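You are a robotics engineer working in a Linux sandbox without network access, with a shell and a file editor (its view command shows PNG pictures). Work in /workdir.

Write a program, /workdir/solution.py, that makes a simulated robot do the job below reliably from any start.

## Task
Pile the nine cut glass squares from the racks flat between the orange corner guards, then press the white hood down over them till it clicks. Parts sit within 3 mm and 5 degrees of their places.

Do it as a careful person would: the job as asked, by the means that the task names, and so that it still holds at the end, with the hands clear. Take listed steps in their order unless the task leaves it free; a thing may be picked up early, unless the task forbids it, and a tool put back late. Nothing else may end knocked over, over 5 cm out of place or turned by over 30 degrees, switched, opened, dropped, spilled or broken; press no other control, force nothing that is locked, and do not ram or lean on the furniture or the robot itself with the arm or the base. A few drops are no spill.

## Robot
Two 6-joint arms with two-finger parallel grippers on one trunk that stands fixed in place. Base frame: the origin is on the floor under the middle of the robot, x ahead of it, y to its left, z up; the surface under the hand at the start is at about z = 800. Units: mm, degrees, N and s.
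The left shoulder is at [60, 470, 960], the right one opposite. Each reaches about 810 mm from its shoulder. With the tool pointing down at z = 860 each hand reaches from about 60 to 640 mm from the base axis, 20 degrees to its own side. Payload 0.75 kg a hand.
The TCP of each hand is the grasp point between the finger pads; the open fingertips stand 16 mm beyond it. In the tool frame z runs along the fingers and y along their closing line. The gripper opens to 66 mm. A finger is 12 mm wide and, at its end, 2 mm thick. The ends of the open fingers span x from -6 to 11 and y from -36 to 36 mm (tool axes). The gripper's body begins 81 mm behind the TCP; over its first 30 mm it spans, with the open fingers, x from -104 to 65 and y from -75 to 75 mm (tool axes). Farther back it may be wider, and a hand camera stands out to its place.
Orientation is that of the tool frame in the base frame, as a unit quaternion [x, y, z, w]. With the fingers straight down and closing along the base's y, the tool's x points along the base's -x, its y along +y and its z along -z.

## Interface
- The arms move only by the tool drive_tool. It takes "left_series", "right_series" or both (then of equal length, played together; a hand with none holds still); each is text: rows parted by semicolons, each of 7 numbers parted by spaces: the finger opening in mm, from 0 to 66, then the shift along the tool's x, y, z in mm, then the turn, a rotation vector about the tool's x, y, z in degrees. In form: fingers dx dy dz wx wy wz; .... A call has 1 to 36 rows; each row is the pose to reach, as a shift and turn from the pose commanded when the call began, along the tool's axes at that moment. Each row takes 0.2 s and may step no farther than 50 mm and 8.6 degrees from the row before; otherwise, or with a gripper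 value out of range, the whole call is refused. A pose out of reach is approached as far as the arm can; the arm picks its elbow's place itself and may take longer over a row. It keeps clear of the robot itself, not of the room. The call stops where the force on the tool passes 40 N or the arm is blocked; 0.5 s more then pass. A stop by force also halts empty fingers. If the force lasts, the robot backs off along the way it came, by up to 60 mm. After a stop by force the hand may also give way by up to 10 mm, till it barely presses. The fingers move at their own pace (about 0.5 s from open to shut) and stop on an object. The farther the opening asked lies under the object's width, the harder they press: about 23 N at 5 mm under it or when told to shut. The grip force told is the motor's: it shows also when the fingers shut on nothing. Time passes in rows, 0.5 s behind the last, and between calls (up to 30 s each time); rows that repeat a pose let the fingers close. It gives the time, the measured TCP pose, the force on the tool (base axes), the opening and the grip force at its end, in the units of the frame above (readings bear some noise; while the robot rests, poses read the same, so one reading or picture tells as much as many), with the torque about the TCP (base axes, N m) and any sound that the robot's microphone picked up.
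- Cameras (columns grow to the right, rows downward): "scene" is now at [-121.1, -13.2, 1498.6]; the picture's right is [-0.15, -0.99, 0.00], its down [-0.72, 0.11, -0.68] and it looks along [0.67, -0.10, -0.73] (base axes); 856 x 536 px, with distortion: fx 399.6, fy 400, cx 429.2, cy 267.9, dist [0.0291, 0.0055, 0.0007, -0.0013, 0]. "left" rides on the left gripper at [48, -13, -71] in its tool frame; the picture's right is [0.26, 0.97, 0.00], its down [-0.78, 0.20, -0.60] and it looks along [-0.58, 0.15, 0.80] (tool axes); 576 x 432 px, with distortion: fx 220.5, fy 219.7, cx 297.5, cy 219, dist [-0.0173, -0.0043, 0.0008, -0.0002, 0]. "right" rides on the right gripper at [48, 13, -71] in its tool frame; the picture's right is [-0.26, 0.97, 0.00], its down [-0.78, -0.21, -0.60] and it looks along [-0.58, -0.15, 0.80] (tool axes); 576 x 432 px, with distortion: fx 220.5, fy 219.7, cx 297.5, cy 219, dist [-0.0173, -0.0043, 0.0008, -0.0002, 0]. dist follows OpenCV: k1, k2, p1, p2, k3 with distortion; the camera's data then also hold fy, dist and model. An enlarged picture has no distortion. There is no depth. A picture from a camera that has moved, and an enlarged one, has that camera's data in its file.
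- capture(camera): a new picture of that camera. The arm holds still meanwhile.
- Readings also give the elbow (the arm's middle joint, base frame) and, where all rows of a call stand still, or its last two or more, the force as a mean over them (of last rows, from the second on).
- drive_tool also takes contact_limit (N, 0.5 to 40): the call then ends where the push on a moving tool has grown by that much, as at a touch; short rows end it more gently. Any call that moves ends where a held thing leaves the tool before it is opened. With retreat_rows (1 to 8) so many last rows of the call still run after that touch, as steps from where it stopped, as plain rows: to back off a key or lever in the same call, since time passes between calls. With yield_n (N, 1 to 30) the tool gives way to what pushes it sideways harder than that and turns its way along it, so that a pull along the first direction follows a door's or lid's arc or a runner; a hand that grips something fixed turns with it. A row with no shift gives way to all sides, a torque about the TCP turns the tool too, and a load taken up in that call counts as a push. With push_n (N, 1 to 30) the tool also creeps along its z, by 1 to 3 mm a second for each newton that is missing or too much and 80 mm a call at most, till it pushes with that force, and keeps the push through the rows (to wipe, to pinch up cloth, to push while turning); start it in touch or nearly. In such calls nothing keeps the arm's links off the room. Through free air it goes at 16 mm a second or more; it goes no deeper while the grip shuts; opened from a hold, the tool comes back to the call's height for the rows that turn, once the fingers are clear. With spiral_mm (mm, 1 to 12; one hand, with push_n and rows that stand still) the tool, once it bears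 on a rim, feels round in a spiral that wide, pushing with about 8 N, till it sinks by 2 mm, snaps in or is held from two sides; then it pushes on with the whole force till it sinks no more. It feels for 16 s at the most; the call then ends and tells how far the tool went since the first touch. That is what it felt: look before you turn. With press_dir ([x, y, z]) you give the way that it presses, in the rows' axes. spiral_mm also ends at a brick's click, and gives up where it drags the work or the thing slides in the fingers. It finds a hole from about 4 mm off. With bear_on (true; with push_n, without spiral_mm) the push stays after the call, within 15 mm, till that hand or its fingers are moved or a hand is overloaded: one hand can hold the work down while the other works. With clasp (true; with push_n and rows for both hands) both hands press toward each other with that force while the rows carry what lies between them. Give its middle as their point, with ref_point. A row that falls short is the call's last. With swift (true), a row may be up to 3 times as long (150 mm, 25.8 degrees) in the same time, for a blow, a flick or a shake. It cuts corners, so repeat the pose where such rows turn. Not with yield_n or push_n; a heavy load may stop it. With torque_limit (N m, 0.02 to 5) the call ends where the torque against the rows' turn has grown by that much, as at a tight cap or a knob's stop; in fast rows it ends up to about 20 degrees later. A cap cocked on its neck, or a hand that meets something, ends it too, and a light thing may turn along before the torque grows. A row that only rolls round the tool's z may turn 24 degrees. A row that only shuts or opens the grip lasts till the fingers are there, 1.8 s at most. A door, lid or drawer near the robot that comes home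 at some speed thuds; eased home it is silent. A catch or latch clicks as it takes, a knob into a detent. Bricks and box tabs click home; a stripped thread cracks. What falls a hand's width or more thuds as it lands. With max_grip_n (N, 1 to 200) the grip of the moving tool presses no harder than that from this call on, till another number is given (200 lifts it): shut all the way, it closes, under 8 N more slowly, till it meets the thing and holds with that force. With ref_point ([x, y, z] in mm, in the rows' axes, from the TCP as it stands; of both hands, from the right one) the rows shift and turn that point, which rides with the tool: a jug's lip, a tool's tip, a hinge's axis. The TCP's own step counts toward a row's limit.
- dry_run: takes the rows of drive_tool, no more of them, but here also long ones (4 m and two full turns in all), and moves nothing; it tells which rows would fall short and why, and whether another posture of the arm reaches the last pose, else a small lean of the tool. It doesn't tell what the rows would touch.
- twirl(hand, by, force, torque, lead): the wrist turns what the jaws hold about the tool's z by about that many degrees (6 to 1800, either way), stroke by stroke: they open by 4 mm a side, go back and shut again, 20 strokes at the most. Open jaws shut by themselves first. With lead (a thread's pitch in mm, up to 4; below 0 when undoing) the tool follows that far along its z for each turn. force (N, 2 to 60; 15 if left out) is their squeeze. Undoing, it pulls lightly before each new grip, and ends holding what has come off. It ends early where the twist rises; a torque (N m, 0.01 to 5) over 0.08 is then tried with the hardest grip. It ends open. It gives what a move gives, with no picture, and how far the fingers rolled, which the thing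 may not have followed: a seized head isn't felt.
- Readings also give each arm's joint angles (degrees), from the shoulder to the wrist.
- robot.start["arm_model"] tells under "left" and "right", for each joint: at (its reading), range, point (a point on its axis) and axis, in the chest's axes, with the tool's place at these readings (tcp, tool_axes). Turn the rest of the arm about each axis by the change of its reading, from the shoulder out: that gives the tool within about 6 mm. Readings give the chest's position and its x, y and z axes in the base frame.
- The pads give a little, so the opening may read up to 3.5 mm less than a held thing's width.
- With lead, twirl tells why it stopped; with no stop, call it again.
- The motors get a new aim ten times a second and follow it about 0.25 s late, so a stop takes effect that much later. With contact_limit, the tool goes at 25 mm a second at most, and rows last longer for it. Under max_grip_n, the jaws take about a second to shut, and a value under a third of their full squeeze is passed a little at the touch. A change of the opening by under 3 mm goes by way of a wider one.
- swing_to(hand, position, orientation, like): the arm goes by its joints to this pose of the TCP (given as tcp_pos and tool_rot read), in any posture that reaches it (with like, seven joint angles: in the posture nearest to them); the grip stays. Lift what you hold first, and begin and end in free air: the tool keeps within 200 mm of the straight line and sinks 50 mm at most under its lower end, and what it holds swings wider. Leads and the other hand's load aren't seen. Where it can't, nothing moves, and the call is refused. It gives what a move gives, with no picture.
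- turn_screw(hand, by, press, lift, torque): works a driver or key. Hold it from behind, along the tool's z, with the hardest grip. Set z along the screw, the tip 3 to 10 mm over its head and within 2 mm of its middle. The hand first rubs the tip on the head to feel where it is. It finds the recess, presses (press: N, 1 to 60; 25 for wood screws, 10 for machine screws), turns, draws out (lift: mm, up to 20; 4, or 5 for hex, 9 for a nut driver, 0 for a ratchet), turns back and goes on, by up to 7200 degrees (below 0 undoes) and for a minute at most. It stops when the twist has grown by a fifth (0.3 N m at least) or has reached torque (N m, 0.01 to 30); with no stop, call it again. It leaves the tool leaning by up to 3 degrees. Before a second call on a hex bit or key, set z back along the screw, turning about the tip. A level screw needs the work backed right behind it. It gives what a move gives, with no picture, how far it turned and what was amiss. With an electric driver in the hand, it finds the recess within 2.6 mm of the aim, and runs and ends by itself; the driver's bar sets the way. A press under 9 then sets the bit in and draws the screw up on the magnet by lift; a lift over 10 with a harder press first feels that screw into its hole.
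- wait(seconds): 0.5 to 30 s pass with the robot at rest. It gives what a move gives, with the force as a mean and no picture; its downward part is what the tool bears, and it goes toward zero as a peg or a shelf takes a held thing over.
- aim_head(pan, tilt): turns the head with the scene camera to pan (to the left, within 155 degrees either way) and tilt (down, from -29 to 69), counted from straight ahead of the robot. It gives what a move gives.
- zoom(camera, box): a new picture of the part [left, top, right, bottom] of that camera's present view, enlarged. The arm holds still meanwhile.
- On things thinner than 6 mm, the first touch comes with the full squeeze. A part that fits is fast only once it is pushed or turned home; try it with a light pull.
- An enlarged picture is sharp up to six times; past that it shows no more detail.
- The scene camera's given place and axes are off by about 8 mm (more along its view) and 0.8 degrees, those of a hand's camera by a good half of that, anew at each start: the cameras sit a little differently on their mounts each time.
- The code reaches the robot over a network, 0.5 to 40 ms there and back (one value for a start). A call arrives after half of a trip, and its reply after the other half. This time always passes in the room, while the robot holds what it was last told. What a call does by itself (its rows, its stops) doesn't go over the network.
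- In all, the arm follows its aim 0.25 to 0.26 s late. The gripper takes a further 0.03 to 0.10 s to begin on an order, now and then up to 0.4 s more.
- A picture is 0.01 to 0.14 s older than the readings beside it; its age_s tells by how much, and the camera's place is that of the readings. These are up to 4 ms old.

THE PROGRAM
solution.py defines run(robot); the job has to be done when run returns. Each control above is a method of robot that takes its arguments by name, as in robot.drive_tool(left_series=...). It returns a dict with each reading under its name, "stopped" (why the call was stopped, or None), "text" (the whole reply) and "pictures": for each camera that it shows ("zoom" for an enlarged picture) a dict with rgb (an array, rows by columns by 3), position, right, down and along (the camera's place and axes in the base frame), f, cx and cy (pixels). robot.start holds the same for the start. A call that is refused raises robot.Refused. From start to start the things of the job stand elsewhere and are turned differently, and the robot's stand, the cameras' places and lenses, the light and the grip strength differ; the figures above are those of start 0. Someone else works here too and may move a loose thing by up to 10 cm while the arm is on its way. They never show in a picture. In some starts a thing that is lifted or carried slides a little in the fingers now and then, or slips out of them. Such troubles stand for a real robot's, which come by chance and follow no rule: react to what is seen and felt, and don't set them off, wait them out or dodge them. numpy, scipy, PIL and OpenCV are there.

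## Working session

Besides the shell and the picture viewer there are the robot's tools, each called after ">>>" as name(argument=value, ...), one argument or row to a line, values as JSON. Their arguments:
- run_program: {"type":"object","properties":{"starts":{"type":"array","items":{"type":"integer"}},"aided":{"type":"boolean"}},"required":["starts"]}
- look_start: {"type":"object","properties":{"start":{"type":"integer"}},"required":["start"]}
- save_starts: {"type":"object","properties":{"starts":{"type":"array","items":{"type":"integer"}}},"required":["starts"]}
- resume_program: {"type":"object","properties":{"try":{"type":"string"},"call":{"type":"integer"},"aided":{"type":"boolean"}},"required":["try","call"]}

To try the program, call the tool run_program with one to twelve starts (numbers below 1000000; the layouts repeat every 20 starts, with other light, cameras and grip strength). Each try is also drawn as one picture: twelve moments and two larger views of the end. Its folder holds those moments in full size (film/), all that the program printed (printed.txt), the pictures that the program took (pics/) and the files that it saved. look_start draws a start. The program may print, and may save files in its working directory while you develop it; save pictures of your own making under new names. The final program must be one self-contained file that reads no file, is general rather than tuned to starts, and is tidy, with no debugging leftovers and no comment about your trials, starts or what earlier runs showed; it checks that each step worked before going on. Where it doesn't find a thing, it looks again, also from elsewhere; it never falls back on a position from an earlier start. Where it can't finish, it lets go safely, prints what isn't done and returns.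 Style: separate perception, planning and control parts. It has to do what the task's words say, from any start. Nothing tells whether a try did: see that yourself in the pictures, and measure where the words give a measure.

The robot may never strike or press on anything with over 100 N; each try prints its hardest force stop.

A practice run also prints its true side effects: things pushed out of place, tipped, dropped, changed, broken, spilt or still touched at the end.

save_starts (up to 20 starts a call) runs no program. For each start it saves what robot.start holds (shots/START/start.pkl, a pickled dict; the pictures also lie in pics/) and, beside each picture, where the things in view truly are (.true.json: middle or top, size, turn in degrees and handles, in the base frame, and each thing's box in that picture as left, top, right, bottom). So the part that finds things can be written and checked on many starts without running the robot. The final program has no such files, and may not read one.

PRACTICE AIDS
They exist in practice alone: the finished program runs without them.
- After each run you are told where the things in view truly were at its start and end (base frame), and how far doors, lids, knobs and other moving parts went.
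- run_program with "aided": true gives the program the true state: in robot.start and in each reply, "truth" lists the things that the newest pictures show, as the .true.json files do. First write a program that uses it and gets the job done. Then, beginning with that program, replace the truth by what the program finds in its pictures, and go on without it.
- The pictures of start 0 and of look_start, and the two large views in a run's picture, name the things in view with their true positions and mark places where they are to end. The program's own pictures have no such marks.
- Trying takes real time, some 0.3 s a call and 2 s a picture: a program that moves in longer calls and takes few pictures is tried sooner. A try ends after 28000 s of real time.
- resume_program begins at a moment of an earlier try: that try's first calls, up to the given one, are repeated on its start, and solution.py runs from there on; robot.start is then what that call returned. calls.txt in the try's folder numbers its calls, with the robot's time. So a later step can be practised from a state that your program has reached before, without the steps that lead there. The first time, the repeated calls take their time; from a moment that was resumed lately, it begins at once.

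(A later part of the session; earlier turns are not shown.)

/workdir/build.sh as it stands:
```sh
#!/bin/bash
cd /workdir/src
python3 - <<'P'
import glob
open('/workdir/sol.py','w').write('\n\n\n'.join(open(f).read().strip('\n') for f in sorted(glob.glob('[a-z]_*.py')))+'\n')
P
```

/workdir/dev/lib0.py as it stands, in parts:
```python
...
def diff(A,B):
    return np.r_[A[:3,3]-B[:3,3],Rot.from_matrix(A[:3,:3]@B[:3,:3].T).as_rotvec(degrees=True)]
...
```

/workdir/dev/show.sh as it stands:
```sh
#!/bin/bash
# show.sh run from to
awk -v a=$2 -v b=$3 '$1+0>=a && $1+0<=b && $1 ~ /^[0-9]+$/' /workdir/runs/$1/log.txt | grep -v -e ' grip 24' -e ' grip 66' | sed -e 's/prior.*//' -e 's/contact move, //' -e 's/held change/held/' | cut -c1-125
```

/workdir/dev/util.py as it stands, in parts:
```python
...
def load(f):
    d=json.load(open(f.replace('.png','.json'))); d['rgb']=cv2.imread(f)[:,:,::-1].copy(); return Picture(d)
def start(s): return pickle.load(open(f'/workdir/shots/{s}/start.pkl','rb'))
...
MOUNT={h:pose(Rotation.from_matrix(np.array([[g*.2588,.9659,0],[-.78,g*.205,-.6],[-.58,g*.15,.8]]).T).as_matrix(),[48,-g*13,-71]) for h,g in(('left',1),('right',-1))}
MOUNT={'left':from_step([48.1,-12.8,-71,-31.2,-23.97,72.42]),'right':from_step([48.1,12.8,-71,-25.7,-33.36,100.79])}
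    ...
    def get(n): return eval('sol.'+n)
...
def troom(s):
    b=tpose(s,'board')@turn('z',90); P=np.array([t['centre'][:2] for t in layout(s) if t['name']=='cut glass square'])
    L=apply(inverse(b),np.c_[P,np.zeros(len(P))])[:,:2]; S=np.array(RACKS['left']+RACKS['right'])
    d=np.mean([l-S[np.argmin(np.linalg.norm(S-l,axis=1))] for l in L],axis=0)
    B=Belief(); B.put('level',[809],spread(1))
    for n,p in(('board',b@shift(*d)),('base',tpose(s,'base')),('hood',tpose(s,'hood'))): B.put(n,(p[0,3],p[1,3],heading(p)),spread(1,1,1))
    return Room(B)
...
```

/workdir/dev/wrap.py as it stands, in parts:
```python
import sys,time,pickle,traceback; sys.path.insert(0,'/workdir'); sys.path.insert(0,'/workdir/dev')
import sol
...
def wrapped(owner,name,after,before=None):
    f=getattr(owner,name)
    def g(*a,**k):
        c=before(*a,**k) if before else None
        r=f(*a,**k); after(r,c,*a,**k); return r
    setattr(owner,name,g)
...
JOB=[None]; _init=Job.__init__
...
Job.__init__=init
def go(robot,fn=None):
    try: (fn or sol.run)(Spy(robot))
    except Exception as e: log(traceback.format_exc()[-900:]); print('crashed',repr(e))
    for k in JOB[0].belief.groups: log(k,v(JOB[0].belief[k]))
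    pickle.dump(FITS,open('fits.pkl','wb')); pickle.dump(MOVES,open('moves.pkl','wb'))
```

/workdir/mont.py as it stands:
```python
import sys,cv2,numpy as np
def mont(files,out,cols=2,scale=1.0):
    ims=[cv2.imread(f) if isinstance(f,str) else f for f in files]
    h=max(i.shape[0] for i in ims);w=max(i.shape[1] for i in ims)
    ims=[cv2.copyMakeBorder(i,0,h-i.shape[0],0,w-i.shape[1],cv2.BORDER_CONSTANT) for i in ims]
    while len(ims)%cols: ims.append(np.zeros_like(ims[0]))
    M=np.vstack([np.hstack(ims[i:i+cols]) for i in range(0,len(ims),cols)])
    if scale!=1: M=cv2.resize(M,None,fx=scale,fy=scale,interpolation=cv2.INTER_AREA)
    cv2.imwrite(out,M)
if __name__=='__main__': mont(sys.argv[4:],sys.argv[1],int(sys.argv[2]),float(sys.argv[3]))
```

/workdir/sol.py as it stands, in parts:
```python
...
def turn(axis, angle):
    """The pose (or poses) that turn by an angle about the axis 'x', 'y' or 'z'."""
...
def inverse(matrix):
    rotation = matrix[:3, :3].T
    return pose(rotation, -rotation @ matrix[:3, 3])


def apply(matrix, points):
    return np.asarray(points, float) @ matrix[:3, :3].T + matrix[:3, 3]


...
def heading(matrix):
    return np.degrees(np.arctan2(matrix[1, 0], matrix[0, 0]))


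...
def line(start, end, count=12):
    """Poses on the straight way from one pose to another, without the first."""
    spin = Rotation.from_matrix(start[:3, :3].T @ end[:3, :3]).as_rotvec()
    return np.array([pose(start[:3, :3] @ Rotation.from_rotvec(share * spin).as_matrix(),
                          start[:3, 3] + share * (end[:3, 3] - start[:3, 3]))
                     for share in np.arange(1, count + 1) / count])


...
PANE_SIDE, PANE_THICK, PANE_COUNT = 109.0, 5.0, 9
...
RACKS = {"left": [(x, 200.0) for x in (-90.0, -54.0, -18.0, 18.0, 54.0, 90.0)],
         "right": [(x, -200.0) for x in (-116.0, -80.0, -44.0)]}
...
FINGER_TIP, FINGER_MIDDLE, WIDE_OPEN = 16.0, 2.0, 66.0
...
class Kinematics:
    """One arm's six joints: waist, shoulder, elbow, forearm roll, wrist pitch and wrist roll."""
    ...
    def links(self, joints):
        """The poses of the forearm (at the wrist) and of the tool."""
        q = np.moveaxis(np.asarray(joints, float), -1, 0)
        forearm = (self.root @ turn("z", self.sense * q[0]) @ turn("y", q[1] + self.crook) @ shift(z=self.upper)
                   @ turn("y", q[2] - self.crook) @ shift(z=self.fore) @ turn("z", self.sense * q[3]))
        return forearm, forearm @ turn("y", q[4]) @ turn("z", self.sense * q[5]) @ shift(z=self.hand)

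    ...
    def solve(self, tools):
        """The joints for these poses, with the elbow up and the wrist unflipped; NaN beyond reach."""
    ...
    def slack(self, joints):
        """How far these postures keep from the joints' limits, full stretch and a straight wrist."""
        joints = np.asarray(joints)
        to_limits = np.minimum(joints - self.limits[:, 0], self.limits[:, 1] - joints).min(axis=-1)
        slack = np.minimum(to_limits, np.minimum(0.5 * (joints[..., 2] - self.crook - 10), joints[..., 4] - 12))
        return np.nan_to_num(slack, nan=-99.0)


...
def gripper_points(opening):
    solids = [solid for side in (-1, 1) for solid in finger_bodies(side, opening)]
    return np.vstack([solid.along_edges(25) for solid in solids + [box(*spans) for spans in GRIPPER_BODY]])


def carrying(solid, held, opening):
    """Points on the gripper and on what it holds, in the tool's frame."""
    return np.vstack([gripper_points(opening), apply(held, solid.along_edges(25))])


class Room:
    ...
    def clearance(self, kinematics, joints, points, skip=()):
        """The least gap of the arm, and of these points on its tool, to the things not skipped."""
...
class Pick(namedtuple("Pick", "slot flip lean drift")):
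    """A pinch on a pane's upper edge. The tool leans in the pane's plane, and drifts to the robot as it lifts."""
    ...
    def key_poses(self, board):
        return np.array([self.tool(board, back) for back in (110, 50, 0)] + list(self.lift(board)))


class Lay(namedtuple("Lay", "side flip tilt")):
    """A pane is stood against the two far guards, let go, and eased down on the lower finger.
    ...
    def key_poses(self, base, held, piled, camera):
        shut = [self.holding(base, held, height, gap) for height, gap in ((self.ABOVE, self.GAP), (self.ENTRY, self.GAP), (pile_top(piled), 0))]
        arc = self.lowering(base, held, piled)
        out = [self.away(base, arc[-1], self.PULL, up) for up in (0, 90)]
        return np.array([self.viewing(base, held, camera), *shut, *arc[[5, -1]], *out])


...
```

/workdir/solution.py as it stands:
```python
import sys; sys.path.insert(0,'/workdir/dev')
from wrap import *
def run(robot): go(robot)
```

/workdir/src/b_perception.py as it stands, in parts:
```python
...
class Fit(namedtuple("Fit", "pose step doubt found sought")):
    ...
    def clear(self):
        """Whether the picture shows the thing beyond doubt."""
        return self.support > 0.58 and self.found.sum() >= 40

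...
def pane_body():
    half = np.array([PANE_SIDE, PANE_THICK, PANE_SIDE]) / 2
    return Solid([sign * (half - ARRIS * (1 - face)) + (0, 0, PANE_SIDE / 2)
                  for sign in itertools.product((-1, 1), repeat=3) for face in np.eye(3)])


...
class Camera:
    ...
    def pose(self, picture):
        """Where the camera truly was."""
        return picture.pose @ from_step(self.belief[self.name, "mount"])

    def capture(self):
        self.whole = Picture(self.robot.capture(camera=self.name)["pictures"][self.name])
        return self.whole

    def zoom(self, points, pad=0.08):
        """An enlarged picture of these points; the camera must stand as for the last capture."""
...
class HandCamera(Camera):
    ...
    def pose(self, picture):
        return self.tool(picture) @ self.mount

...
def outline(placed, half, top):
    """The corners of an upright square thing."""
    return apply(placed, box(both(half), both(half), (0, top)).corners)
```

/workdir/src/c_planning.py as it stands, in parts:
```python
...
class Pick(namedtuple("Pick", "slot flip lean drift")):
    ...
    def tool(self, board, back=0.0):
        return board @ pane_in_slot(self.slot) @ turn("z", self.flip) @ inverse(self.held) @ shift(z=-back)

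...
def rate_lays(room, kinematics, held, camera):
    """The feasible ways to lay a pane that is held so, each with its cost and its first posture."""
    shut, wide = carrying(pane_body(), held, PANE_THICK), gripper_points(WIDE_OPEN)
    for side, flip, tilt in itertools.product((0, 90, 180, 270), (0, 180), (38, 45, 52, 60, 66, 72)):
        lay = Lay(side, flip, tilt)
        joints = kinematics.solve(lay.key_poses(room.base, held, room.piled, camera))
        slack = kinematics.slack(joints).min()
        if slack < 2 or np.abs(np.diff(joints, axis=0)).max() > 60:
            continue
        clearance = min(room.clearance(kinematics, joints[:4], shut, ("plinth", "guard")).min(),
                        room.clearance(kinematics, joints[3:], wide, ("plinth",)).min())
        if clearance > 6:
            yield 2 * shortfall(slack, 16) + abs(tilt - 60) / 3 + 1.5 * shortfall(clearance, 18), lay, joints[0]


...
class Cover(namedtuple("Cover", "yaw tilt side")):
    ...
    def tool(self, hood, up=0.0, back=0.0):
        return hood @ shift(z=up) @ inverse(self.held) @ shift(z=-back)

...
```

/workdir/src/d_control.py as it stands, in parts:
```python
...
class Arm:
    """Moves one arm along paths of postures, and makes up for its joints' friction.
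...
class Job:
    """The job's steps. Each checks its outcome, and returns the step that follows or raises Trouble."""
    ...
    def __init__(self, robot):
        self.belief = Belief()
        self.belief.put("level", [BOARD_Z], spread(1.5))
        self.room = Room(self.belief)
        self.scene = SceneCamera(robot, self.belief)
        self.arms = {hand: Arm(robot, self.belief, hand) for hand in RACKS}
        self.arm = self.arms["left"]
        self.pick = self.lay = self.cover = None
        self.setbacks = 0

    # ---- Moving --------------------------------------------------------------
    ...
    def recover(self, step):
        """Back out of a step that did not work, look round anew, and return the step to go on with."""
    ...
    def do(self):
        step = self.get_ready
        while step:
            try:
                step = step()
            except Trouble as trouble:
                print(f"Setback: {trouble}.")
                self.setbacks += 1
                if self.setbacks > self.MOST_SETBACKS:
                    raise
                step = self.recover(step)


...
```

View /workdir/pics/m.png

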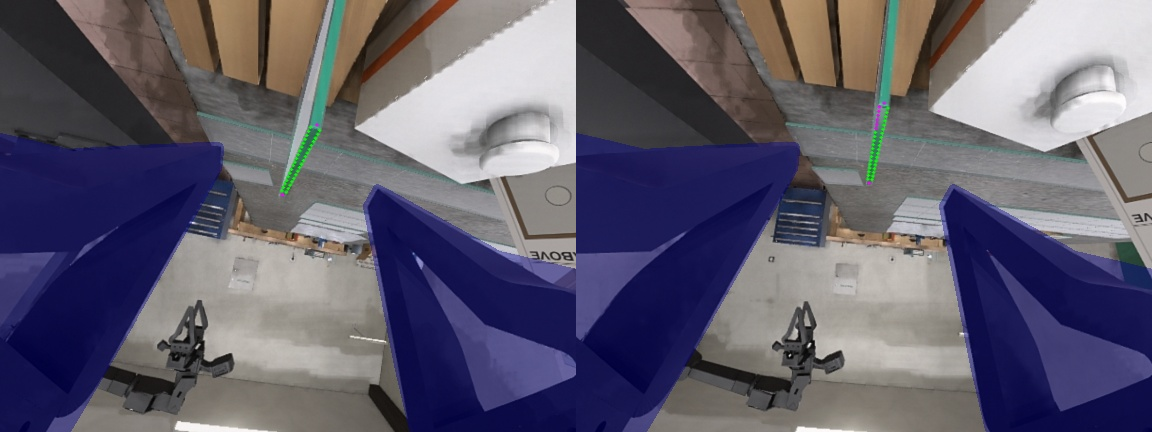

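```bash
cd /workdir; python3 - <<'E'
p='src/b_perception.py'; s=open(p).read()
s=s.replace("return self.support > 0.58 and self.found.sum() >= 40","return self.found.sum() >= 0.54 * self.sought.sum() + 10")
open(p,'w').write(s)
E
./build.sh; cd dev; cat > t19.py <<'E'
from util import *
from multiprocessing import Pool
def one(s):
    room=troom(s); st=start(s); K={h:Kinematics(st,h) for h in RACKS}; out=[]
    for n in (0,4,8):
        room.piled=n; room.racked={'left':RACKS['left'][n:],'right':RACKS['right'][max(n-6,0):]}
        for h in K:
            for lean in (0,):
                best={}
                held=Pick(0,0,lean,0).held
                shut, wide = carrying(pane_body(), held, PANE_THICK), gripper_points(WIDE_OPEN)
                for side,flip,tilt in itertools.product((0,90,180,270),(0,180),(30,38,45,52,60,66,72)):
                    lay=Lay(side,flip,tilt); j=K[h].solve(lay.key_poses(room.base,held,n,MOUNT[h][:3,3])); sl=K[h].slack(j).min()
                    if sl<0: continue
                    c=min(room.clearance(K[h],j[:4],shut,("plinth","guard")).min(),room.clearance(K[h],j[3:],wide,("plinth",)).min())
                    if c>0 and min(sl,c)>best.get(tilt,(0,))[0]: best[tilt]=(min(sl,c),sl,c)
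                out.append('%d%s '%(n,h[0])+' '.join('%d:%.0f/%.0f'%(t,b[1],b[2]) for t,b in sorted(best.items())))
    return '%d base %s yaw %.0f board %s\n   '%(s,room.base[:2,3].round(),heading(room.base)%90,room.board[:2,3].round())+'\n   '.join(out)
if __name__=='__main__':
    for r in Pool(2).map(one,[2,4,5,9,12,18,19]): print(r)
E
python3 t19.py; grep -e PICK -e LAY ../runs/019_start18/log.txt | cut -c1-70
```

```text
2 base [465. -92.] yaw 60 board [438. -70.]
   0l 30:18/29 38:19/27 45:11/27
   0r 30:0/29 38:14/15 45:12/20 52:9/26 60:3/23 66:16/7 72:0/17
   4l 30:18/29 38:19/29 45:11/29
   4r 30:15/29 38:14/29 45:12/29 52:9/28 60:24/16 66:16/25 72:0/27
   8l 30:19/29 38:19/29 45:11/30
   8r 30:15/29 38:14/29 45:12/30 52:17/23 60:24/30 66:16/30 72:0/31
4 base [457. -72.] yaw 48 board [383. -88.]
   0l 45:11/7 52:6/9
   0r 52:5/27 60:17/23 66:15/21
   4l 30:3/18 38:5/18 45:13/23 52:11/28
   4r 52:8/28 60:21/27 66:15/27
   8l 30:3/29 38:7/29 45:16/30 52:11/30
   8r 45:0/30 52:11/30 60:24/30 66:15/30
5 base [502. 118.] yaw 30 board [486. 103.]
   0l 30:19/6 38:16/7 45:14/14 52:10/24 60:15/4 66:12/5
   0r 30:17/29 38:8/27
   4l 30:19/10 38:16/21 45:14/27 52:19/28 60:21/27 66:12/27
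   4r 30:17/29 38:8/21
   8l 30:19/29 38:16/29 45:16/30 52:21/30 60:21/30 66:12/30
   8r 30:17/29 38:8/29
9 base [570. 161.] yaw 26 board [489. 136.]
   0l 30:24/20 38:20/27 45:17/27 52:11/27 60:11/1
   0r 
   4l 30:24/29 38:20/29 45:17/29 52:11/28 60:11/2
   4r 
   8l 30:29/29 38:27/29 45:25/30 52:20/30 60:11/30
   8r 
12 base [520. 118.] yaw 67 board [475. 120.]
   0l 30:8/29 38:5/27 45:5/27 52:12/27 60:21/23 66:11/21
   0r 
   4l 30:8/29 38:5/29 45:7/29 52:15/28 60:21/27 66:11/27
   4r 
   8l 30:8/29 38:6/29 45:10/30 52:17/30 60:21/30 66:11/30
   8r 30:10/0 38:8/8
18 base [577. -31.] yaw 87 board [466. -81.]
   0l 30:7/24
   0r 38:11/5
   4l 30:7/29
   4r 30:17/29 38:11/29
   8l 30:7/29
   8r 30:17/29 38:11/29
19 base [466. -36.] yaw 16 board [421. -38.]
   0l 52:7/2
   0r 30:26/29 38:23/27 45:23/27 52:24/27 60:15/23 66:2/21
   4l 30:16/8 38:16/19 45:20/24 52:15/11
   4r 30:26/29 38:24/29 45:25/29 52:24/28 60:15/27 66:2/27
   8l 30:16/29 38:18/29 45:22/30 52:15/30
   8r 30:27/29 38:25/29 45:27/30 52:24/30 60:15/30 66:2/30
9 PICK 0 right ((-116.0, -200.0), 180, -15, 0) 6.5s
18 LAY Lay(side=0, flip=180, tilt=45)
37 PICK 1 right ((-80.0, -200.0), 180, -15, 0) 3.3s
44 LAY Lay(side=0, flip=180, tilt=45)
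61 PICK 2 right ((-44.0, -200.0), 180, -15, 0) 3.3s
68 LAY Lay(side=0, flip=180, tilt=45)
125 PICK 3 left ((-90.0, 200.0), 0, -15, 0) 1.4s
134 LAY Lay(side=0, flip=0, tilt=45)
152 PICK 4 left ((-54.0, 200.0), 0, -15, 0) 1.4s
160 LAY Lay(side=0, flip=0, tilt=38)
177 PICK 5 left ((-18.0, 200.0), 0, -15, 70) 1.4s
184 LAY Lay(side=0, flip=0, tilt=38)
205 PICK 6 left ((18.0, 200.0), 0, -15, 70) 1.1s
214 LAY Lay(side=0, flip=0, tilt=38)
236 PICK 7 left ((54.0, 200.0), 0, -15, 70) 1.0s
244 LAY Lay(side=0, flip=0, tilt=38)
261 PICK 8 left ((90.0, 200.0), 0, -30, 70) 0.9s
268 LAY Lay(side=270, flip=180, tilt=45)
```

```bash
cd /workdir; python3 - <<'E'
p='src/c_planning.py'; s=open(p).read()
s=s.replace("(38, 45, 52, 60, 66, 72)","(26, 32, 38, 45, 52, 60, 66, 72)")
open(p,'w').write(s)
p='src/d_control.py'; s=open(p).read()
s=s.replace("""        self.setbacks = 0
""","""        self.step, self.setbacks = self.get_ready, 0
""")
s=s.replace("""        step = self.get_ready
        while step:
            try:
                step = step()
""","""        while self.step:
            try:
                self.step = self.step()
""").replace("step = self.recover(step)","self.step = self.recover(self.step)")
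open(p,'w').write(s)
p='dev/wrap.py'; s=open(p).read()
s=s.replace("import sys,time,pickle,traceback;","import sys,time,pickle,traceback,functools,io;")
s=s.replace("""    def g(*a,**k):
        c=before""","""    @functools.wraps(f)
    def g(*a,**k):
        c=before""")
s=s.replace("def go(robot,fn=None):","""class Saver(pickle.Pickler):
    def persistent_id(s,o):
        if isinstance(o,Spy): return 'robot'
        if isinstance(o,np.ndarray) and o.size>1e5: return 'big'
def snapshot(job,*a):
    with open('state_%03d_%s.pkl'%(N[0],job.step.__name__),'wb') as f: Saver(f).dump(job)
for name in ('take_pane','lay_pane','check_pile','take_hood','set_hood','check_hood'): wrapped(Job,name,lambda *a,**k:None,snapshot)
def restore(robot,run,n):
    import glob
    u=pickle.Unpickler(open(glob.glob('/workdir/runs/%s/state_%03d_*'%(run,n))[0],'rb')); u.persistent_load=lambda k:robot if k=='robot' else None
    JOB[0]=u.load(); robot.n=N[0]=n; return JOB[0]
def go(robot,fn=None):""")
open(p,'w').write(s)
E
./build.sh
cat > dev/exp_slip.py <<'E'
import sys; sys.path.insert(0,'/workdir/dev')
from wrap import *
SNAP=[]
def snap(job,tag):
    arm=job.arm; cam=arm.camera; cam.capture()
    p=cam.zoom(apply(cam.tool(cam.whole),[(x,s*36,z) for x in (-25,25) for z in (-15,18) for s in [-1 if job.lay.flip==0 else 1]]))
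    side=job.room.base@turn('z',job.lay.side)
    q=job.scene.zoom(outline(job.room.base,75,130))
    name='s%d_%s'%(job.room.piled,tag)
    for k,x in (('h',p),('w',cam.whole),('s',q)): cv2.imwrite(name+'_'+k+'.jpg',x.rgb[:,:,::-1].astype(np.uint8),[1,95])
    SNAP.append(dict(name=name,lay=tuple(job.lay),tool=inverse(side)@arm.pose,mount=cam.mount,f=p.focal,c=p.centre,scene=inverse(side)@job.scene.pose(q),sf=q.focal,sc=q.centre))
    pickle.dump(SNAP,open('snap.pkl','wb'))
_through=Arm.through
def through(arm,tools,speed,free=True):
    job=JOB[0]
    if job.step.__name__=='lay_pane' and not arm.load and not free and job.room.piled in (3,7,8,9):
        if len(tools)>1:
            snap(job,'0open'); _through(arm,tools[:6],speed,free); snap(job,'1mid'); _through(arm,tools[6:],speed,free); snap(job,'2end'); arm.end=tools[-1]
        else:
            for k,t in enumerate(line(arm.end,tools[0],3)): _through(arm,[t],speed,free); snap(job,'%dpull'%(k+3))
    else: _through(arm,tools,speed,free)
Arm.through=through
def stop(job): print('stop before hood')
Job.take_hood=stop
def run(robot): go(robot)
E
cp dev/exp_slip.py solution.py
```

```text
(no output)
```

>>> run_program(
  starts=[2],
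  aided=true,
)

```text
start 2: the program ran to its end; ended at 582 s after 352 calls; force stops 0; side effects: none; picture: runs/020_start2/film.png
truly, at the start (base frame, mm): square packing base middle [465.0, -92.0, 858.0], turned -30.0 degrees; cut glass square middle [348.0, 130.0, 871.0], turned -90.0 degrees; cut glass square middle [384.0, 130.0, 871.0], turned -90.0 degrees; cut glass square middle [420.0, 130.0, 871.0], turned -90.0 degrees; cut glass square middle [456.0, 130.0, 871.0], turned -90.0 degrees; cut glass square middle [492.0, 130.0, 871.0], turned -90.0 degrees; cut glass square middle [528.0, 130.0, 871.0], turned -90.0 degrees; cut glass square middle [322.0, -270.0, 871.0], turned -90.0 degrees; cut glass square middle [358.0, -270.0, 871.0], turned -90.0 degrees; cut glass square middle [394.0, -270.0, 871.0], turned -90.0 degrees; white packing hood middle [513.0, -265.0, 855.0], turned -90.0 degrees; packing board middle [438.0, -70.0, 818.0], turned -90.0 degrees; first square of the single glass strip middle [302.0, -447.0, 802.0], turned -91.0 degrees; second square of the single glass strip middle [411.0, -449.0, 802.0], turned -91.0 degrees; third square of the single glass strip middle [520.0, -451.0, 802.0], turned -91.0 degrees; leaflet middle [719.0, -127.0, 933.0], turned -93.0 degrees
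truly, at the end (base frame, mm): square packing base middle [466.0, -92.0, 858.0], turned -31.0 degrees; cut glass square middle [466.0, -93.0, 856.0], turned -121.0 degrees; cut glass square middle [466.0, -92.0, 861.0], turned -121.0 degrees; cut glass square middle [467.0, -93.0, 866.0], turned -121.0 degrees; cut glass square middle [467.0, -92.0, 886.0], turned -121.0 degrees; cut glass square middle [467.0, -93.0, 891.0], turned -121.0 degrees; cut glass square middle [467.0, -93.0, 896.0], turned -31.0 degrees; cut glass square middle [467.0, -92.0, 871.0], turned -31.0 degrees; cut glass square middle [466.0, -91.0, 876.0], turned -31.0 degrees; cut glass square middle [466.0, -91.0, 881.0], turned -31.0 degrees; white packing hood middle [513.0, -265.0, 855.0], turned -90.0 degrees; top square of the stack middle [675.0, 216.0, 973.0], turned -89.0 degrees; stacked glass square middle [677.0, 215.0, 968.0], turned -90.0 degrees; stacked glass square middle [674.0, 217.0, 963.0], turned -90.0 degrees; stacked glass square middle [674.0, 216.0, 958.0], turned -90.0 degrees; stacked glass square middle [674.0, 214.0, 953.0], turned -89.0 degrees
37 Setback: the pane does not go in between the guards.
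stop before hood
```

```bash
cd /workdir; R=runs/020_start2; dev/show.sh 020_start2 18 38; grep LAY $R/log.txt | tail -3; dev/show.sh 020_start2 325 360; python3 mont.py pics/m.png 3 0.62 $R/s9_*_s.jpg;  python3 mont.py pics/m2.png 3 0.8 $R/s9_*_h.jpg
```

```text
18 LAY Lay(side=0, flip=0, tilt=38)
20 pane [-1.0 0.2 0.3 0.2 0.4 -0.1] sup 0.98/142 z2 1 
20 held [-1.2 0.3 0.3 0.2 0.4 -0.1] in base [-19.3 -44.9 177.7 -19.7 64.1 178.5]
21 base [6.5 -27.3 1.9 -1.6 -0.1 -0.7] sup 0.77/244 z2 6 
24 settle 2 moves, miss 1.3
25 pane [0.5 0.0 0.3 0.2 1.2 -0.3] sup 0.99/143 z2 1 
25 held [-0.0 0.1 0.3 0.2 1.2 -0.3] in base [47.8 -52.9 105.9 45.7 56.0 106.6]
25 base [-0.1 -0.8 0.5 0.1 0.2 0.1] sup 0.66/123 z2 1 
31 settle 6 moves, miss 1.9
32 pane [0.2 0.0 0.3 0.0 0.6 -0.1] sup 0.99/143 z2 0 
32 held [-0.1 0.0 0.3 0.0 0.6 -0.1] in base [48.1 -53.2 103.7 47.0 55.8 104.5]
32 base [-0.2 -0.1 0.4 0.0 0.2 0.1] sup 0.74/122 z2 1 
34 settle 2 moves, miss 0.7
35 pane [0.3 0.1 0.3 0.0 0.6 -0.3] sup 0.96/142 z2 0 
35 held [0.0 0.1 0.3 0.0 0.6 -0.3] in base [47.8 -53.5 107.7 46.5 55.5 108.5]
35 base [-0.1 0.0 0.3 0.0 0.1 0.1] sup 0.73/125 z2 1 
37 SAID Setback: the pane does not go in between the guards.
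38 off [-1.2 0.8 -2.1] 0.6 deg
223 LAY Lay(side=0, flip=180, tilt=45)
270 LAY Lay(side=0, flip=180, tilt=45)
316 LAY Lay(side=270, flip=180, tilt=38)
325 pane [0.0 -0.1 0.5 0.3 0.4 0.1] sup 0.93/138 z2 0 
325 held [-0.2 0.1 0.5 0.3 0.4 0.1] in base [53.8 54.8 88.4 53.4 -54.2 88.5]
330 off [1.1 -0.2 0.2] 0.1 deg
334 off [1.7 1.0 3.3] 0.4 deg
338 off [1.0 -1.0 4.0] 0.5 deg
342 off [0.2 -1.0 0.6] 0.2 deg
346 off [-0.7 -1.9 0.3] 0.2 deg
352 base [0.0 -0.1 -0.1 -0.1 0.2 -0.1] sup 0.89/215 z2 1 
352 pile [0.2 -0.5 0.1 0.1 -0.4 0.1] sup 0.97/90 z2 1 
```

View /workdir/pics/m.png

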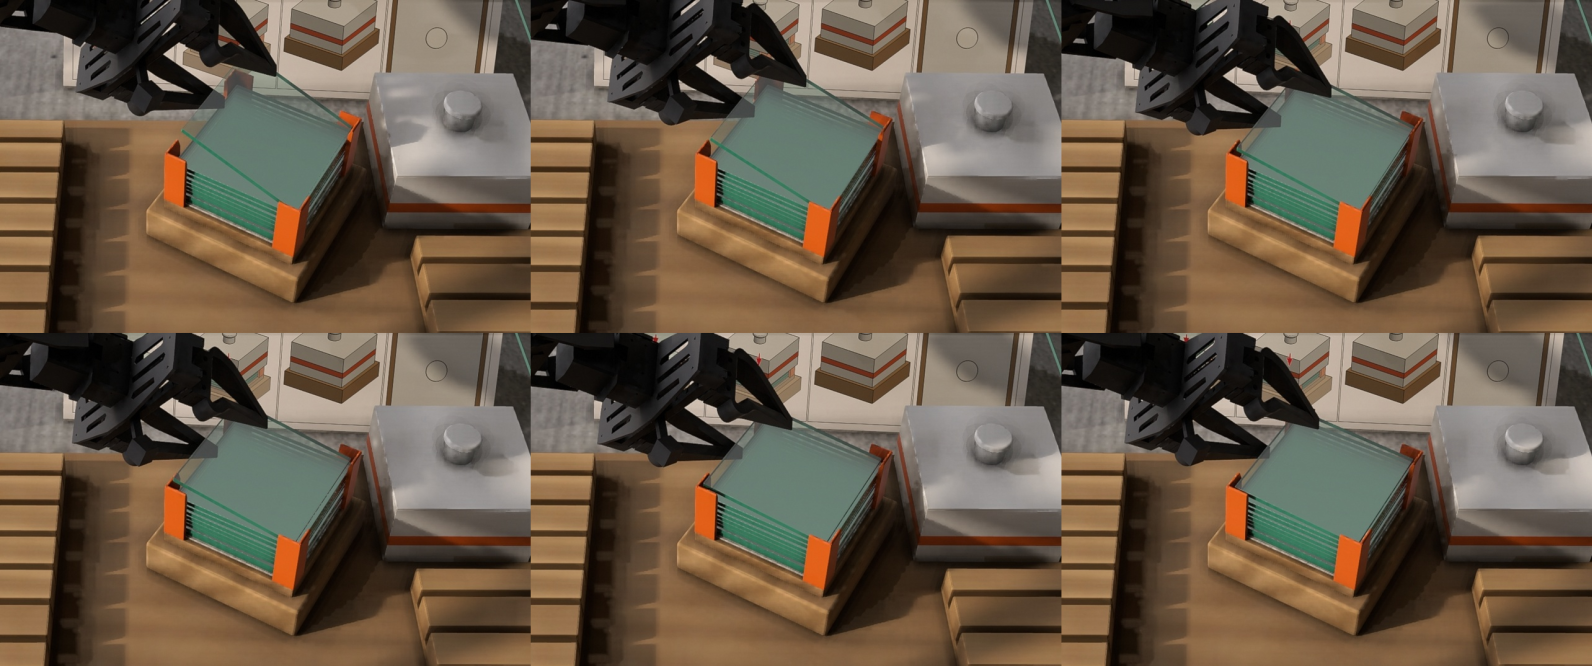

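View /workdir/pics/m2.png

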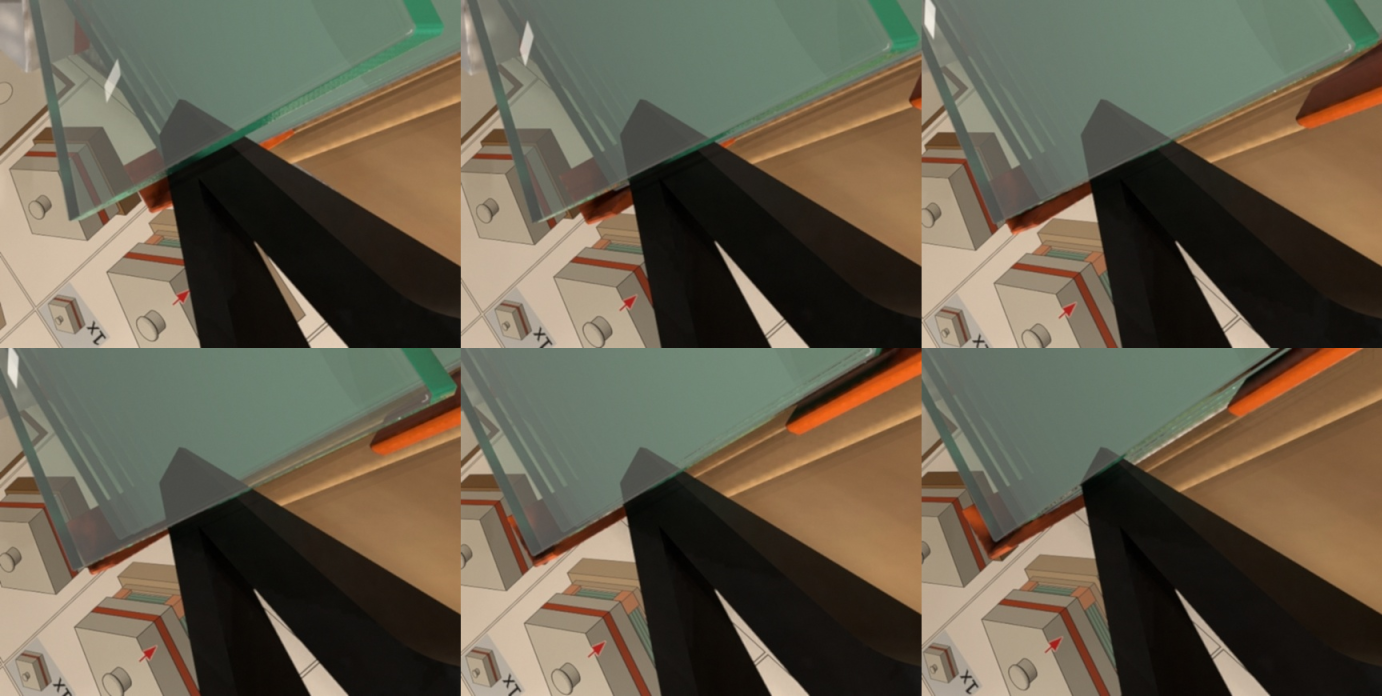

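```bash
cd /workdir/dev; cat > t20.py <<'E'
from util import *
import matplotlib
E
python3 -c "import matplotlib" 2>&1; cat > t20.py <<'E'
from util import *
rows=[]
for r in sorted(glob.glob('/workdir/runs/*/moves.pkl')):
    for m in pickle.load(open(r,'rb')):
        if not m['free']: continue
        side=np.zeros(6); path=np.vstack([m['start'],m['rows']]); run=np.zeros(6)
        for ch in np.diff(path,axis=0):
            side=np.clip(side+ch/.12,-1,1); run=np.where(np.sign(ch)==np.sign(run),run+ch,ch)
        lag=m['lags'].mean(0)+side*(m['lags'][1]-m['lags'][0])/2
        rows.append(dict(m,run=r.split('/')[-2],side=side,way=run,true=lag+m['goal']-m['end'],err=m['goal']-m['end'],last=path[-1]-path[-2]))
pickle.dump(rows,open('/tmp/lag.pkl','wb'))
K=Kinematics(start(2),'left'); print(K.upper,K.fore,K.hand,K.crook)
def feats(m):
    q=m['end']-m['offsets']; f,t=K.links(q); a=np.radians(q[1]+K.crook); b=np.radians(q[1]+q[2])
    w=np.radians(K.sense*q[0]); rad=t[0,2]*np.cos(w)+t[1,2]*np.sin(w)
    return np.sin(a),np.sin(b),rad
for j in range(6):
  for key in sorted({(m['run'],m['hand']) for m in rows}):
    M=[m for m in rows if (m['run'],m['hand'])==key and abs(m['way'][j])>1.5]
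    if len(M)<30: continue
    s=np.array([m['side'][j] for m in M]); y=np.array([m['true'][j] for m in M]); F=np.array([feats(m) for m in M]); L=np.array([m['load'] is not None for m in M],float)
    X=np.c_[np.ones(len(M)),s,F,L,s*F[:,0],s*F[:,1]] if j in(1,2) else np.c_[np.ones(len(M)),s,L,F[:,2]]
    c=np.linalg.lstsq(X,y,rcond=None)[0]; e=np.array([m['err'][j] for m in M])
    if j in (1,2) or key[0].endswith('2'): print(j,key[0][4:],key[1][0],len(M),'now %.2f'%e.std(),'fit %.2f'%(y-X@c).std(),c)
E
python3 t20.py
```

```text
Traceback (most recent call last):
  File "<string>", line 1, in <module>
    import matplotlib
ModuleNotFoundError: No module named 'matplotlib'
305.868648278963 300.0144829837386 199.8128124020079 11.224362440725539
0 start2 l 30 now 0.11 fit 0.10 [ 0.05  0.21 -0.04 -0.09]
1 start18 l 45 now 0.45 fit 0.12 [-2.37  0.89 -1.03  1.74 -0.25 -0.33  0.69 -0.15]
1 start2 l 52 now 0.54 fit 0.29 [ 10.4   -0.56  -0.76 -11.42  -0.16  -0.21   0.31   1.55]
1 start2 r 39 now 0.47 fit 0.17 [ 3.55 -2.14 -0.65 -4.5  -0.55 -0.05  0.83  2.88]
1 start5 l 32 now 0.27 fit 0.10 [ 2.82 -4.42 -1.04 -3.55 -0.1  -0.23  0.42  5.34]
1 start9 l 76 now 0.62 fit 0.15 [-1.88 -0.83 -1.12  1.28 -0.26 -0.27  0.6   1.61]
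1 start2 l 47 now 0.37 fit 0.18 [-1.4  -3.24 -0.91  0.65 -0.2  -0.24  0.43  4.15]
2 start18 l 60 now 0.21 fit 0.17 [ 10.38  -9.56  -0.75 -10.64   0.66  -0.25   0.38   9.82]
2 start18 r 35 now 0.17 fit 0.14 [-9.71  9.67 -0.85  9.56  1.25 -0.6   0.64 -9.46]
2 start2 l 68 now 0.34 fit 0.29 [-12.31   9.93  -0.43  12.23  -0.04   0.09   0.04  -9.57]
2 start2 r 65 now 0.29 fit 0.26 [-4.35  3.09 -0.05  3.94  0.18 -0.08 -0.27 -2.58]
2 start5 l 52 now 0.24 fit 0.19 [-0.02  0.96  0.43 -0.83  0.26  0.08 -0.32 -0.22]
2 start9 l 102 now 0.26 fit 0.24 [ 7.15 -6.17  0.37 -7.79 -0.61  0.02  0.02  6.63]
2 start2 l 65 now 0.33 fit 0.32 [ 0.81  2.09 -0.34 -1.04 -0.07 -0.16  0.34 -1.75]
2 start2 r 34 now 0.26 fit 0.23 [ 8.85 -9.79 -0.03 -9.27 -0.44  0.01 -0.01 10.33]
3 start2 l 48 now 0.34 fit 0.29 [-0.02  0.47  0.09 -0.29]
3 start2 l 48 now 0.24 fit 0.23 [ 0.11  0.24 -0.11 -0.14]
4 start2 l 79 now 0.27 fit 0.25 [-0.03  0.33 -0.13 -0.14]
4 start2 r 65 now 0.25 fit 0.25 [ 0.1   0.33 -0.02 -0.44]
4 start2 l 74 now 0.26 fit 0.25 [ 0.03  0.43 -0.06 -0.12]
4 start2 r 36 now 0.23 fit 0.21 [ 0.    0.26 -0.03 -0.26]
5 start2 l 57 now 0.34 fit 0.28 [-0.08  0.34  0.06  0.09]
5 start2 r 35 now 0.28 fit 0.21 [-0.07  0.26  0.19 -0.54]
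5 start2 l 55 now 0.30 fit 0.26 [ 0.    0.16  0.09 -0.12]
```

```bash
cd /workdir/dev; cat > t21.py <<'E'
from util import *
rows=pickle.load(open('/tmp/lag.pkl','rb'))
K=Kinematics(start(2),'left')
def feats(m):
    q=m['end']-m['offsets']; f,t=K.links(q); a=np.radians(q[1]+K.crook); b=np.radians(q[1]+q[2])
    w=np.radians(K.sense*q[0]); rad=t[0,2]*np.cos(w)+t[1,2]*np.sin(w)
    return np.sin(a),np.sin(b),rad,t[2,2],np.sin(np.radians(q[3])),np.radians(q[4])
ims=[]
for j in range(6):
    M=[m for m in rows if abs(m['way'][j])>.3]
    s=np.array([m['side'][j] for m in M]); y=np.array([m['true'][j] for m in M]); F=np.array([feats(m) for m in M]); L=np.array([m['load'] is not None for m in M],float)
    way=np.array([abs(m['way'][j]) for m in M]); big=way>1.5
    X={1:np.c_[np.ones(len(M)),s,F[:,0],F[:,2],L,s*F[:,0],s*F[:,2],s*L],2:np.c_[np.ones(len(M)),s,F[:,1],F[:,2],L,s*F[:,2]]}.get(j,np.c_[np.ones(len(M)),s,L,F[:,2]])
    c=np.linalg.lstsq(X[big],y[big],rcond=None)[0]; r=y-X@c
    print(j,big.sum(),'%.2f'%r[big].std(),c)
    v=np.array([abs(m['rows'][-1,j]-np.vstack([m['start'],m['rows']])[-3,j]) for m in M])
    for x in (np.log10(way)*.4+.3,np.log10(v+1e-3)*.3+.65):
        im=np.full((260,300,3),255,np.uint8); im[130]=0; im[80,::4]=0; im[180,::4]=0
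        for a,b,m,ss in zip(x,r*s,M,s): cv2.circle(im,(int(a*300),int(130-b*100)),2,(255,0,0) if ss>0 else (0,0,255),-1)
        cv2.putText(im,str(j),(5,20),0,.7,(0,0,0)); im[:,0]=0; ims.append(im)
mont(ims[::2]+ims[1::2],'/workdir/pics/m.png',6)
E
python3 t21.py
```

```text
0 195 0.11 [-0.02  0.15  0.    0.05]
1 336 0.19 [-0.69  0.76 -1.02 -0.28 -0.21  0.61 -0.03  0.09]
2 481 0.27 [-0.32  0.47 -0.13 -0.06 -0.02 -0.04]
3 273 0.33 [ 0.18  0.38 -0.21 -0.27]
4 530 0.23 [ 0.04  0.31 -0.05 -0.26]
5 364 0.26 [-0.07  0.23  0.09  0.09]
```

View /workdir/pics/m.png

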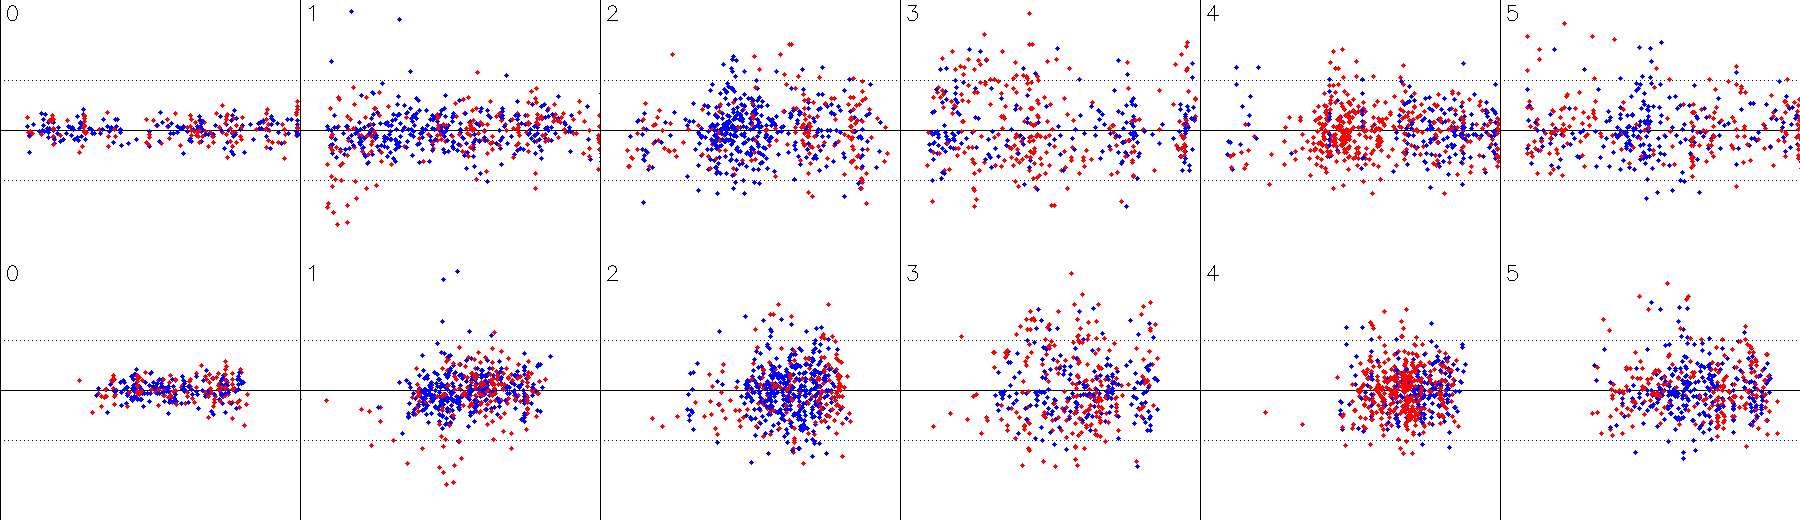

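```bash
cd /workdir/dev; cat >> t21.py <<'E'
print('----')
M=[m for m in rows if np.abs(m['way'][[1,2,4]]).min()>1.0]
F=np.array([feats(m) for m in M]); L=np.array([m['load'] is not None for m in M],float); R=[]
for j in range(6):
    s=np.array([m['side'][j] for m in M]); y=np.array([m['true'][j] for m in M])
    X={1:np.c_[np.ones(len(M)),s,F[:,0],L,s*F[:,0]],2:np.c_[np.ones(len(M)),s]}.get(j,np.c_[np.ones(len(M)),s])
    c=np.linalg.lstsq(X,y,rcond=None)[0]; R.append(y-X@c); print(j,c)
R=np.transpose(R); print(np.corrcoef(R.T))
cart=lambda E:np.array([K.tool(m['goal']+e)[:3,3]-K.tool(m['goal'])[:3,3] for m,e in zip(M,E)])
print('now',cart([m['err'] for m in M]).std(0),'fit',cart(R).std(0))
for key in sorted({(m['run'],m['hand']) for m in M}):
    I=[i for i,m in enumerate(M) if (m['run'],m['hand'])==key]; S=np.array([M[i]['side'] for i in I])
    print(key,len(I),R[I].mean(0),(R[I]*S).mean(0))
print(F[:,0].min(),F[:,0].max())
# residual against the joint angle
for j in (2,4):
    key=('019_start2','left'); I=[i for i,m in enumerate(M) if m['run'].endswith('start2') and m['hand']=='left' and m['side'][j]>0]
    print(sorted((round(M[i]['end'][j]-M[i]['offsets'][j],1).item(),round(R[i,j],1).item()) for i in I))
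E
python3 t21.py | sed -n '/----/,$p'
```

```text
----
0 [-0.01  0.15]
1 [-0.68  0.78 -1.15 -0.23  0.62]
2 [-0.46  0.46]
3 [0.02 0.42]
4 [-0.04  0.33]
5 [-0.02  0.25]
[[ 1.   -0.14  0.04 -0.17 -0.07  0.43]
 [-0.14  1.   -0.5  -0.01  0.31 -0.03]
 [ 0.04 -0.5   1.   -0.03 -0.53  0.05]
 [-0.17 -0.01 -0.03  1.    0.07 -0.52]
 [-0.07  0.31 -0.53  0.07  1.   -0.09]
 [ 0.43 -0.03  0.05 -0.52 -0.09  1.  ]]
now [1.31 0.98 3.96] fit [0.98 1.05 2.07]
('019_start18', 'left') 47 [ 0.02 -0.02 -0.05 -0.01  0.    0.02] [-0.01  0.   -0.03  0.15 -0.02  0.01]
('019_start18', 'right') 27 [-0.02 -0.01  0.02  0.07 -0.03 -0.06] [ 0.01 -0.    0.1   0.39  0.1   0.33]
('019_start2', 'left') 59 [ 0.02  0.02  0.01 -0.09 -0.08  0.05] [0.03 0.02 0.01 0.03 0.04 0.09]
('019_start2', 'right') 43 [-0.02  0.01 -0.03  0.07  0.05 -0.07] [-0.02  0.05 -0.06 -0.28  0.   -0.02]
('019_start5', 'left') 31 [ 0.01  0.01  0.01 -0.05  0.05  0.06] [ 0.01 -0.03 -0.02 -0.16 -0.07 -0.05]
('019_start9', 'left') 68 [-0.01 -0.    0.02  0.01  0.05  0.01] [ 0.01 -0.05 -0.05  0.11 -0.11 -0.09]
('020_start2', 'left') 51 [-0.01  0.01 -0.02 -0.   -0.04 -0.01] [-0.02 -0.01  0.1  -0.13  0.15 -0.07]
('020_start2', 'right') 19 [ 0.01 -0.06  0.08  0.1   0.   -0.06] [-0.03  0.07  0.01 -0.19 -0.07 -0.09]
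-0.17319079634980497 0.8804370816533694
[(54.6, -0.1), (55.2, 0.1), (55.3, -0.4), (56.7, -0.3), (57.1, 0.2), (58.2, -0.2), (58.4, 0.5), (59.0, -0.2), (59.1, 0.0), (59.4, 0.1), (59.6, -0.1), (60.2, 0.2), (60.8, -0.6), (60.8, 0.0), (60.9, -0.1), (60.9, 0.2), (61.1, 0.6), (61.3, 0.0), (61.4, -0.2), (61.6, -0.3), (61.6, -0.1), (61.9, 0.2), (62.2, -0.1), (62.3, -0.5), (62.8, 0.2), (62.9, 0.1), (64.3, -0.1), (64.6, -0.3), (65.0, 0.2), (65.3, -0.0), (65.4, -0.3), (65.9, -0.0), (66.2, -0.3), (66.3, 0.1), (66.3, 0.6), (66.9, 0.6), (67.1, 0.7), (67.2, 0.1), (67.3, -0.0), (67.9, -0.4), (67.9, 0.1), (68.2, -0.2), (69.6, 0.4), (69.8, -0.3), (70.1, -0.3), (70.1, 0.1), (70.4, 0.1), (71.2, 0.7), (71.7, -0.0), (71.7, 0.1), (72.2, 0.3), (72.4, 0.2), (72.4, 0.4), (72.8, -0.2), (72.9, -0.3), (73.6, 0.5), (74.1, -0.3), (75.3, -0.3), (76.4, 0.1), (77.7, -0.4), (78.2, 0.1), (79.2, -0.3), (80.4, 0.3), (81.1, 0.1), (82.7, 0.2), (86.3, 0.4), (86.4, 0.3), (91.9, 0.2), (91.9, 0.5), (92.4, -0.1)]
[(36.5, -0.0), (38.0, 0.2), (38.5, -0.3), (39.0, 0.1), (39.1, 0.0), (39.3, 0.1), (39.5, 0.2), (39.9, 0.4), (40.5, -0.1), (40.6, -0.7), (41.2, 0.2), (47.9, -0.2), (71.7, 0.1), (81.1, 0.1), (81.5, -0.4), (87.4, 0.2), (87.6, 0.3), (87.7, -0.3), (88.0, 0.0), (91.1, 0.1), (91.3, 0.5), (91.7, 0.2), (92.1, -0.3), (98.4, 0.1), (98.5, -0.1), (100.0, 0.3), (100.2, 0.3), (100.5, -0.2), (100.5, 0.5), (100.7, -0.3), (100.7, -0.0), (100.7, 0.2), (100.7, 0.2), (103.4, 0.3), (103.9, 0.1), (107.4, 0.0), (108.4, -0.4), (108.5, 0.0)]
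```

```bash
cd /workdir/dev; cat > t22.py <<'E'
from util import *
rows=pickle.load(open('/tmp/lag.pkl','rb')); K=Kinematics(start(2),'left')
L0=np.array([[-.16,-1.46,-.92,-.4,-.37,-.27],[.14,.1,0,.44,.29,.23]]); RL=np.array([[0,-1.77,0,0,0,0],[0,-.53,0,0,0,0]])
for al in (0,.1,.2,.35,.6):
    out=[];small=[]
    for key in sorted({(m['run'],m['hand']) for m in rows}):
        L=L0.copy()
        for m in rows:
            if (m['run'],m['hand'])!=key: continue
            r=np.sin(np.radians(m['end'][1]-m['offsets'][1]+K.crook)); T=L+RL*r+np.array([0,-.23,0,0,0,0])*(m['load'] is not None)
            s=m['side']; e=m['true']-(T.mean(0)+s*(T[1]-T[0])/2)
            e=np.where(np.abs(m['way'])>.3,e,0)
            L+=al*np.clip(e,-.8,.8)*[s<-.7,s>.7]
            c=K.tool(m['goal']+e)[:3,3]-K.tool(m['goal'])[:3,3]
            (out if np.abs(m['way'][[1,2]]).max()>1.5 else small).append(c)
    print(al,np.std(out,0),len(out),np.std(small,0),len(small))
st=start(2); print({k:st[k] for k in st if k.startswith('left')})
E
python3 t22.py
```

```text
0 [0.88 0.9  2.18] 517 [0.46 0.52 2.21] 170
0.1 [0.82 0.79 2.09] 517 [0.39 0.45 1.95] 170
0.2 [0.8  0.77 2.1 ] 517 [0.38 0.43 1.82] 170
0.35 [0.81 0.78 2.16] 517 [0.38 0.42 1.69] 170
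0.6 [0.84 0.84 2.27] 517 [0.39 0.43 1.59] 170
{'left_tcp_pos': [278.9, 78.5, 1094.6], 'left_tool_rot': [0.001, 1.0, 0.004, -0.004], 'left_contact_force': [-0.4, -0.4, -0.1], 'left_moment': [-0.04, -0.04, -0.02], 'left_opening': 66.1, 'left_finger_force': 0.1, 'left_joint angles': [60.7, 20.3, 0.0, 55.4, 0.2, 104.9, 60.6], 'left_elbow': [135.3, 328.8, 1220.9]}
```

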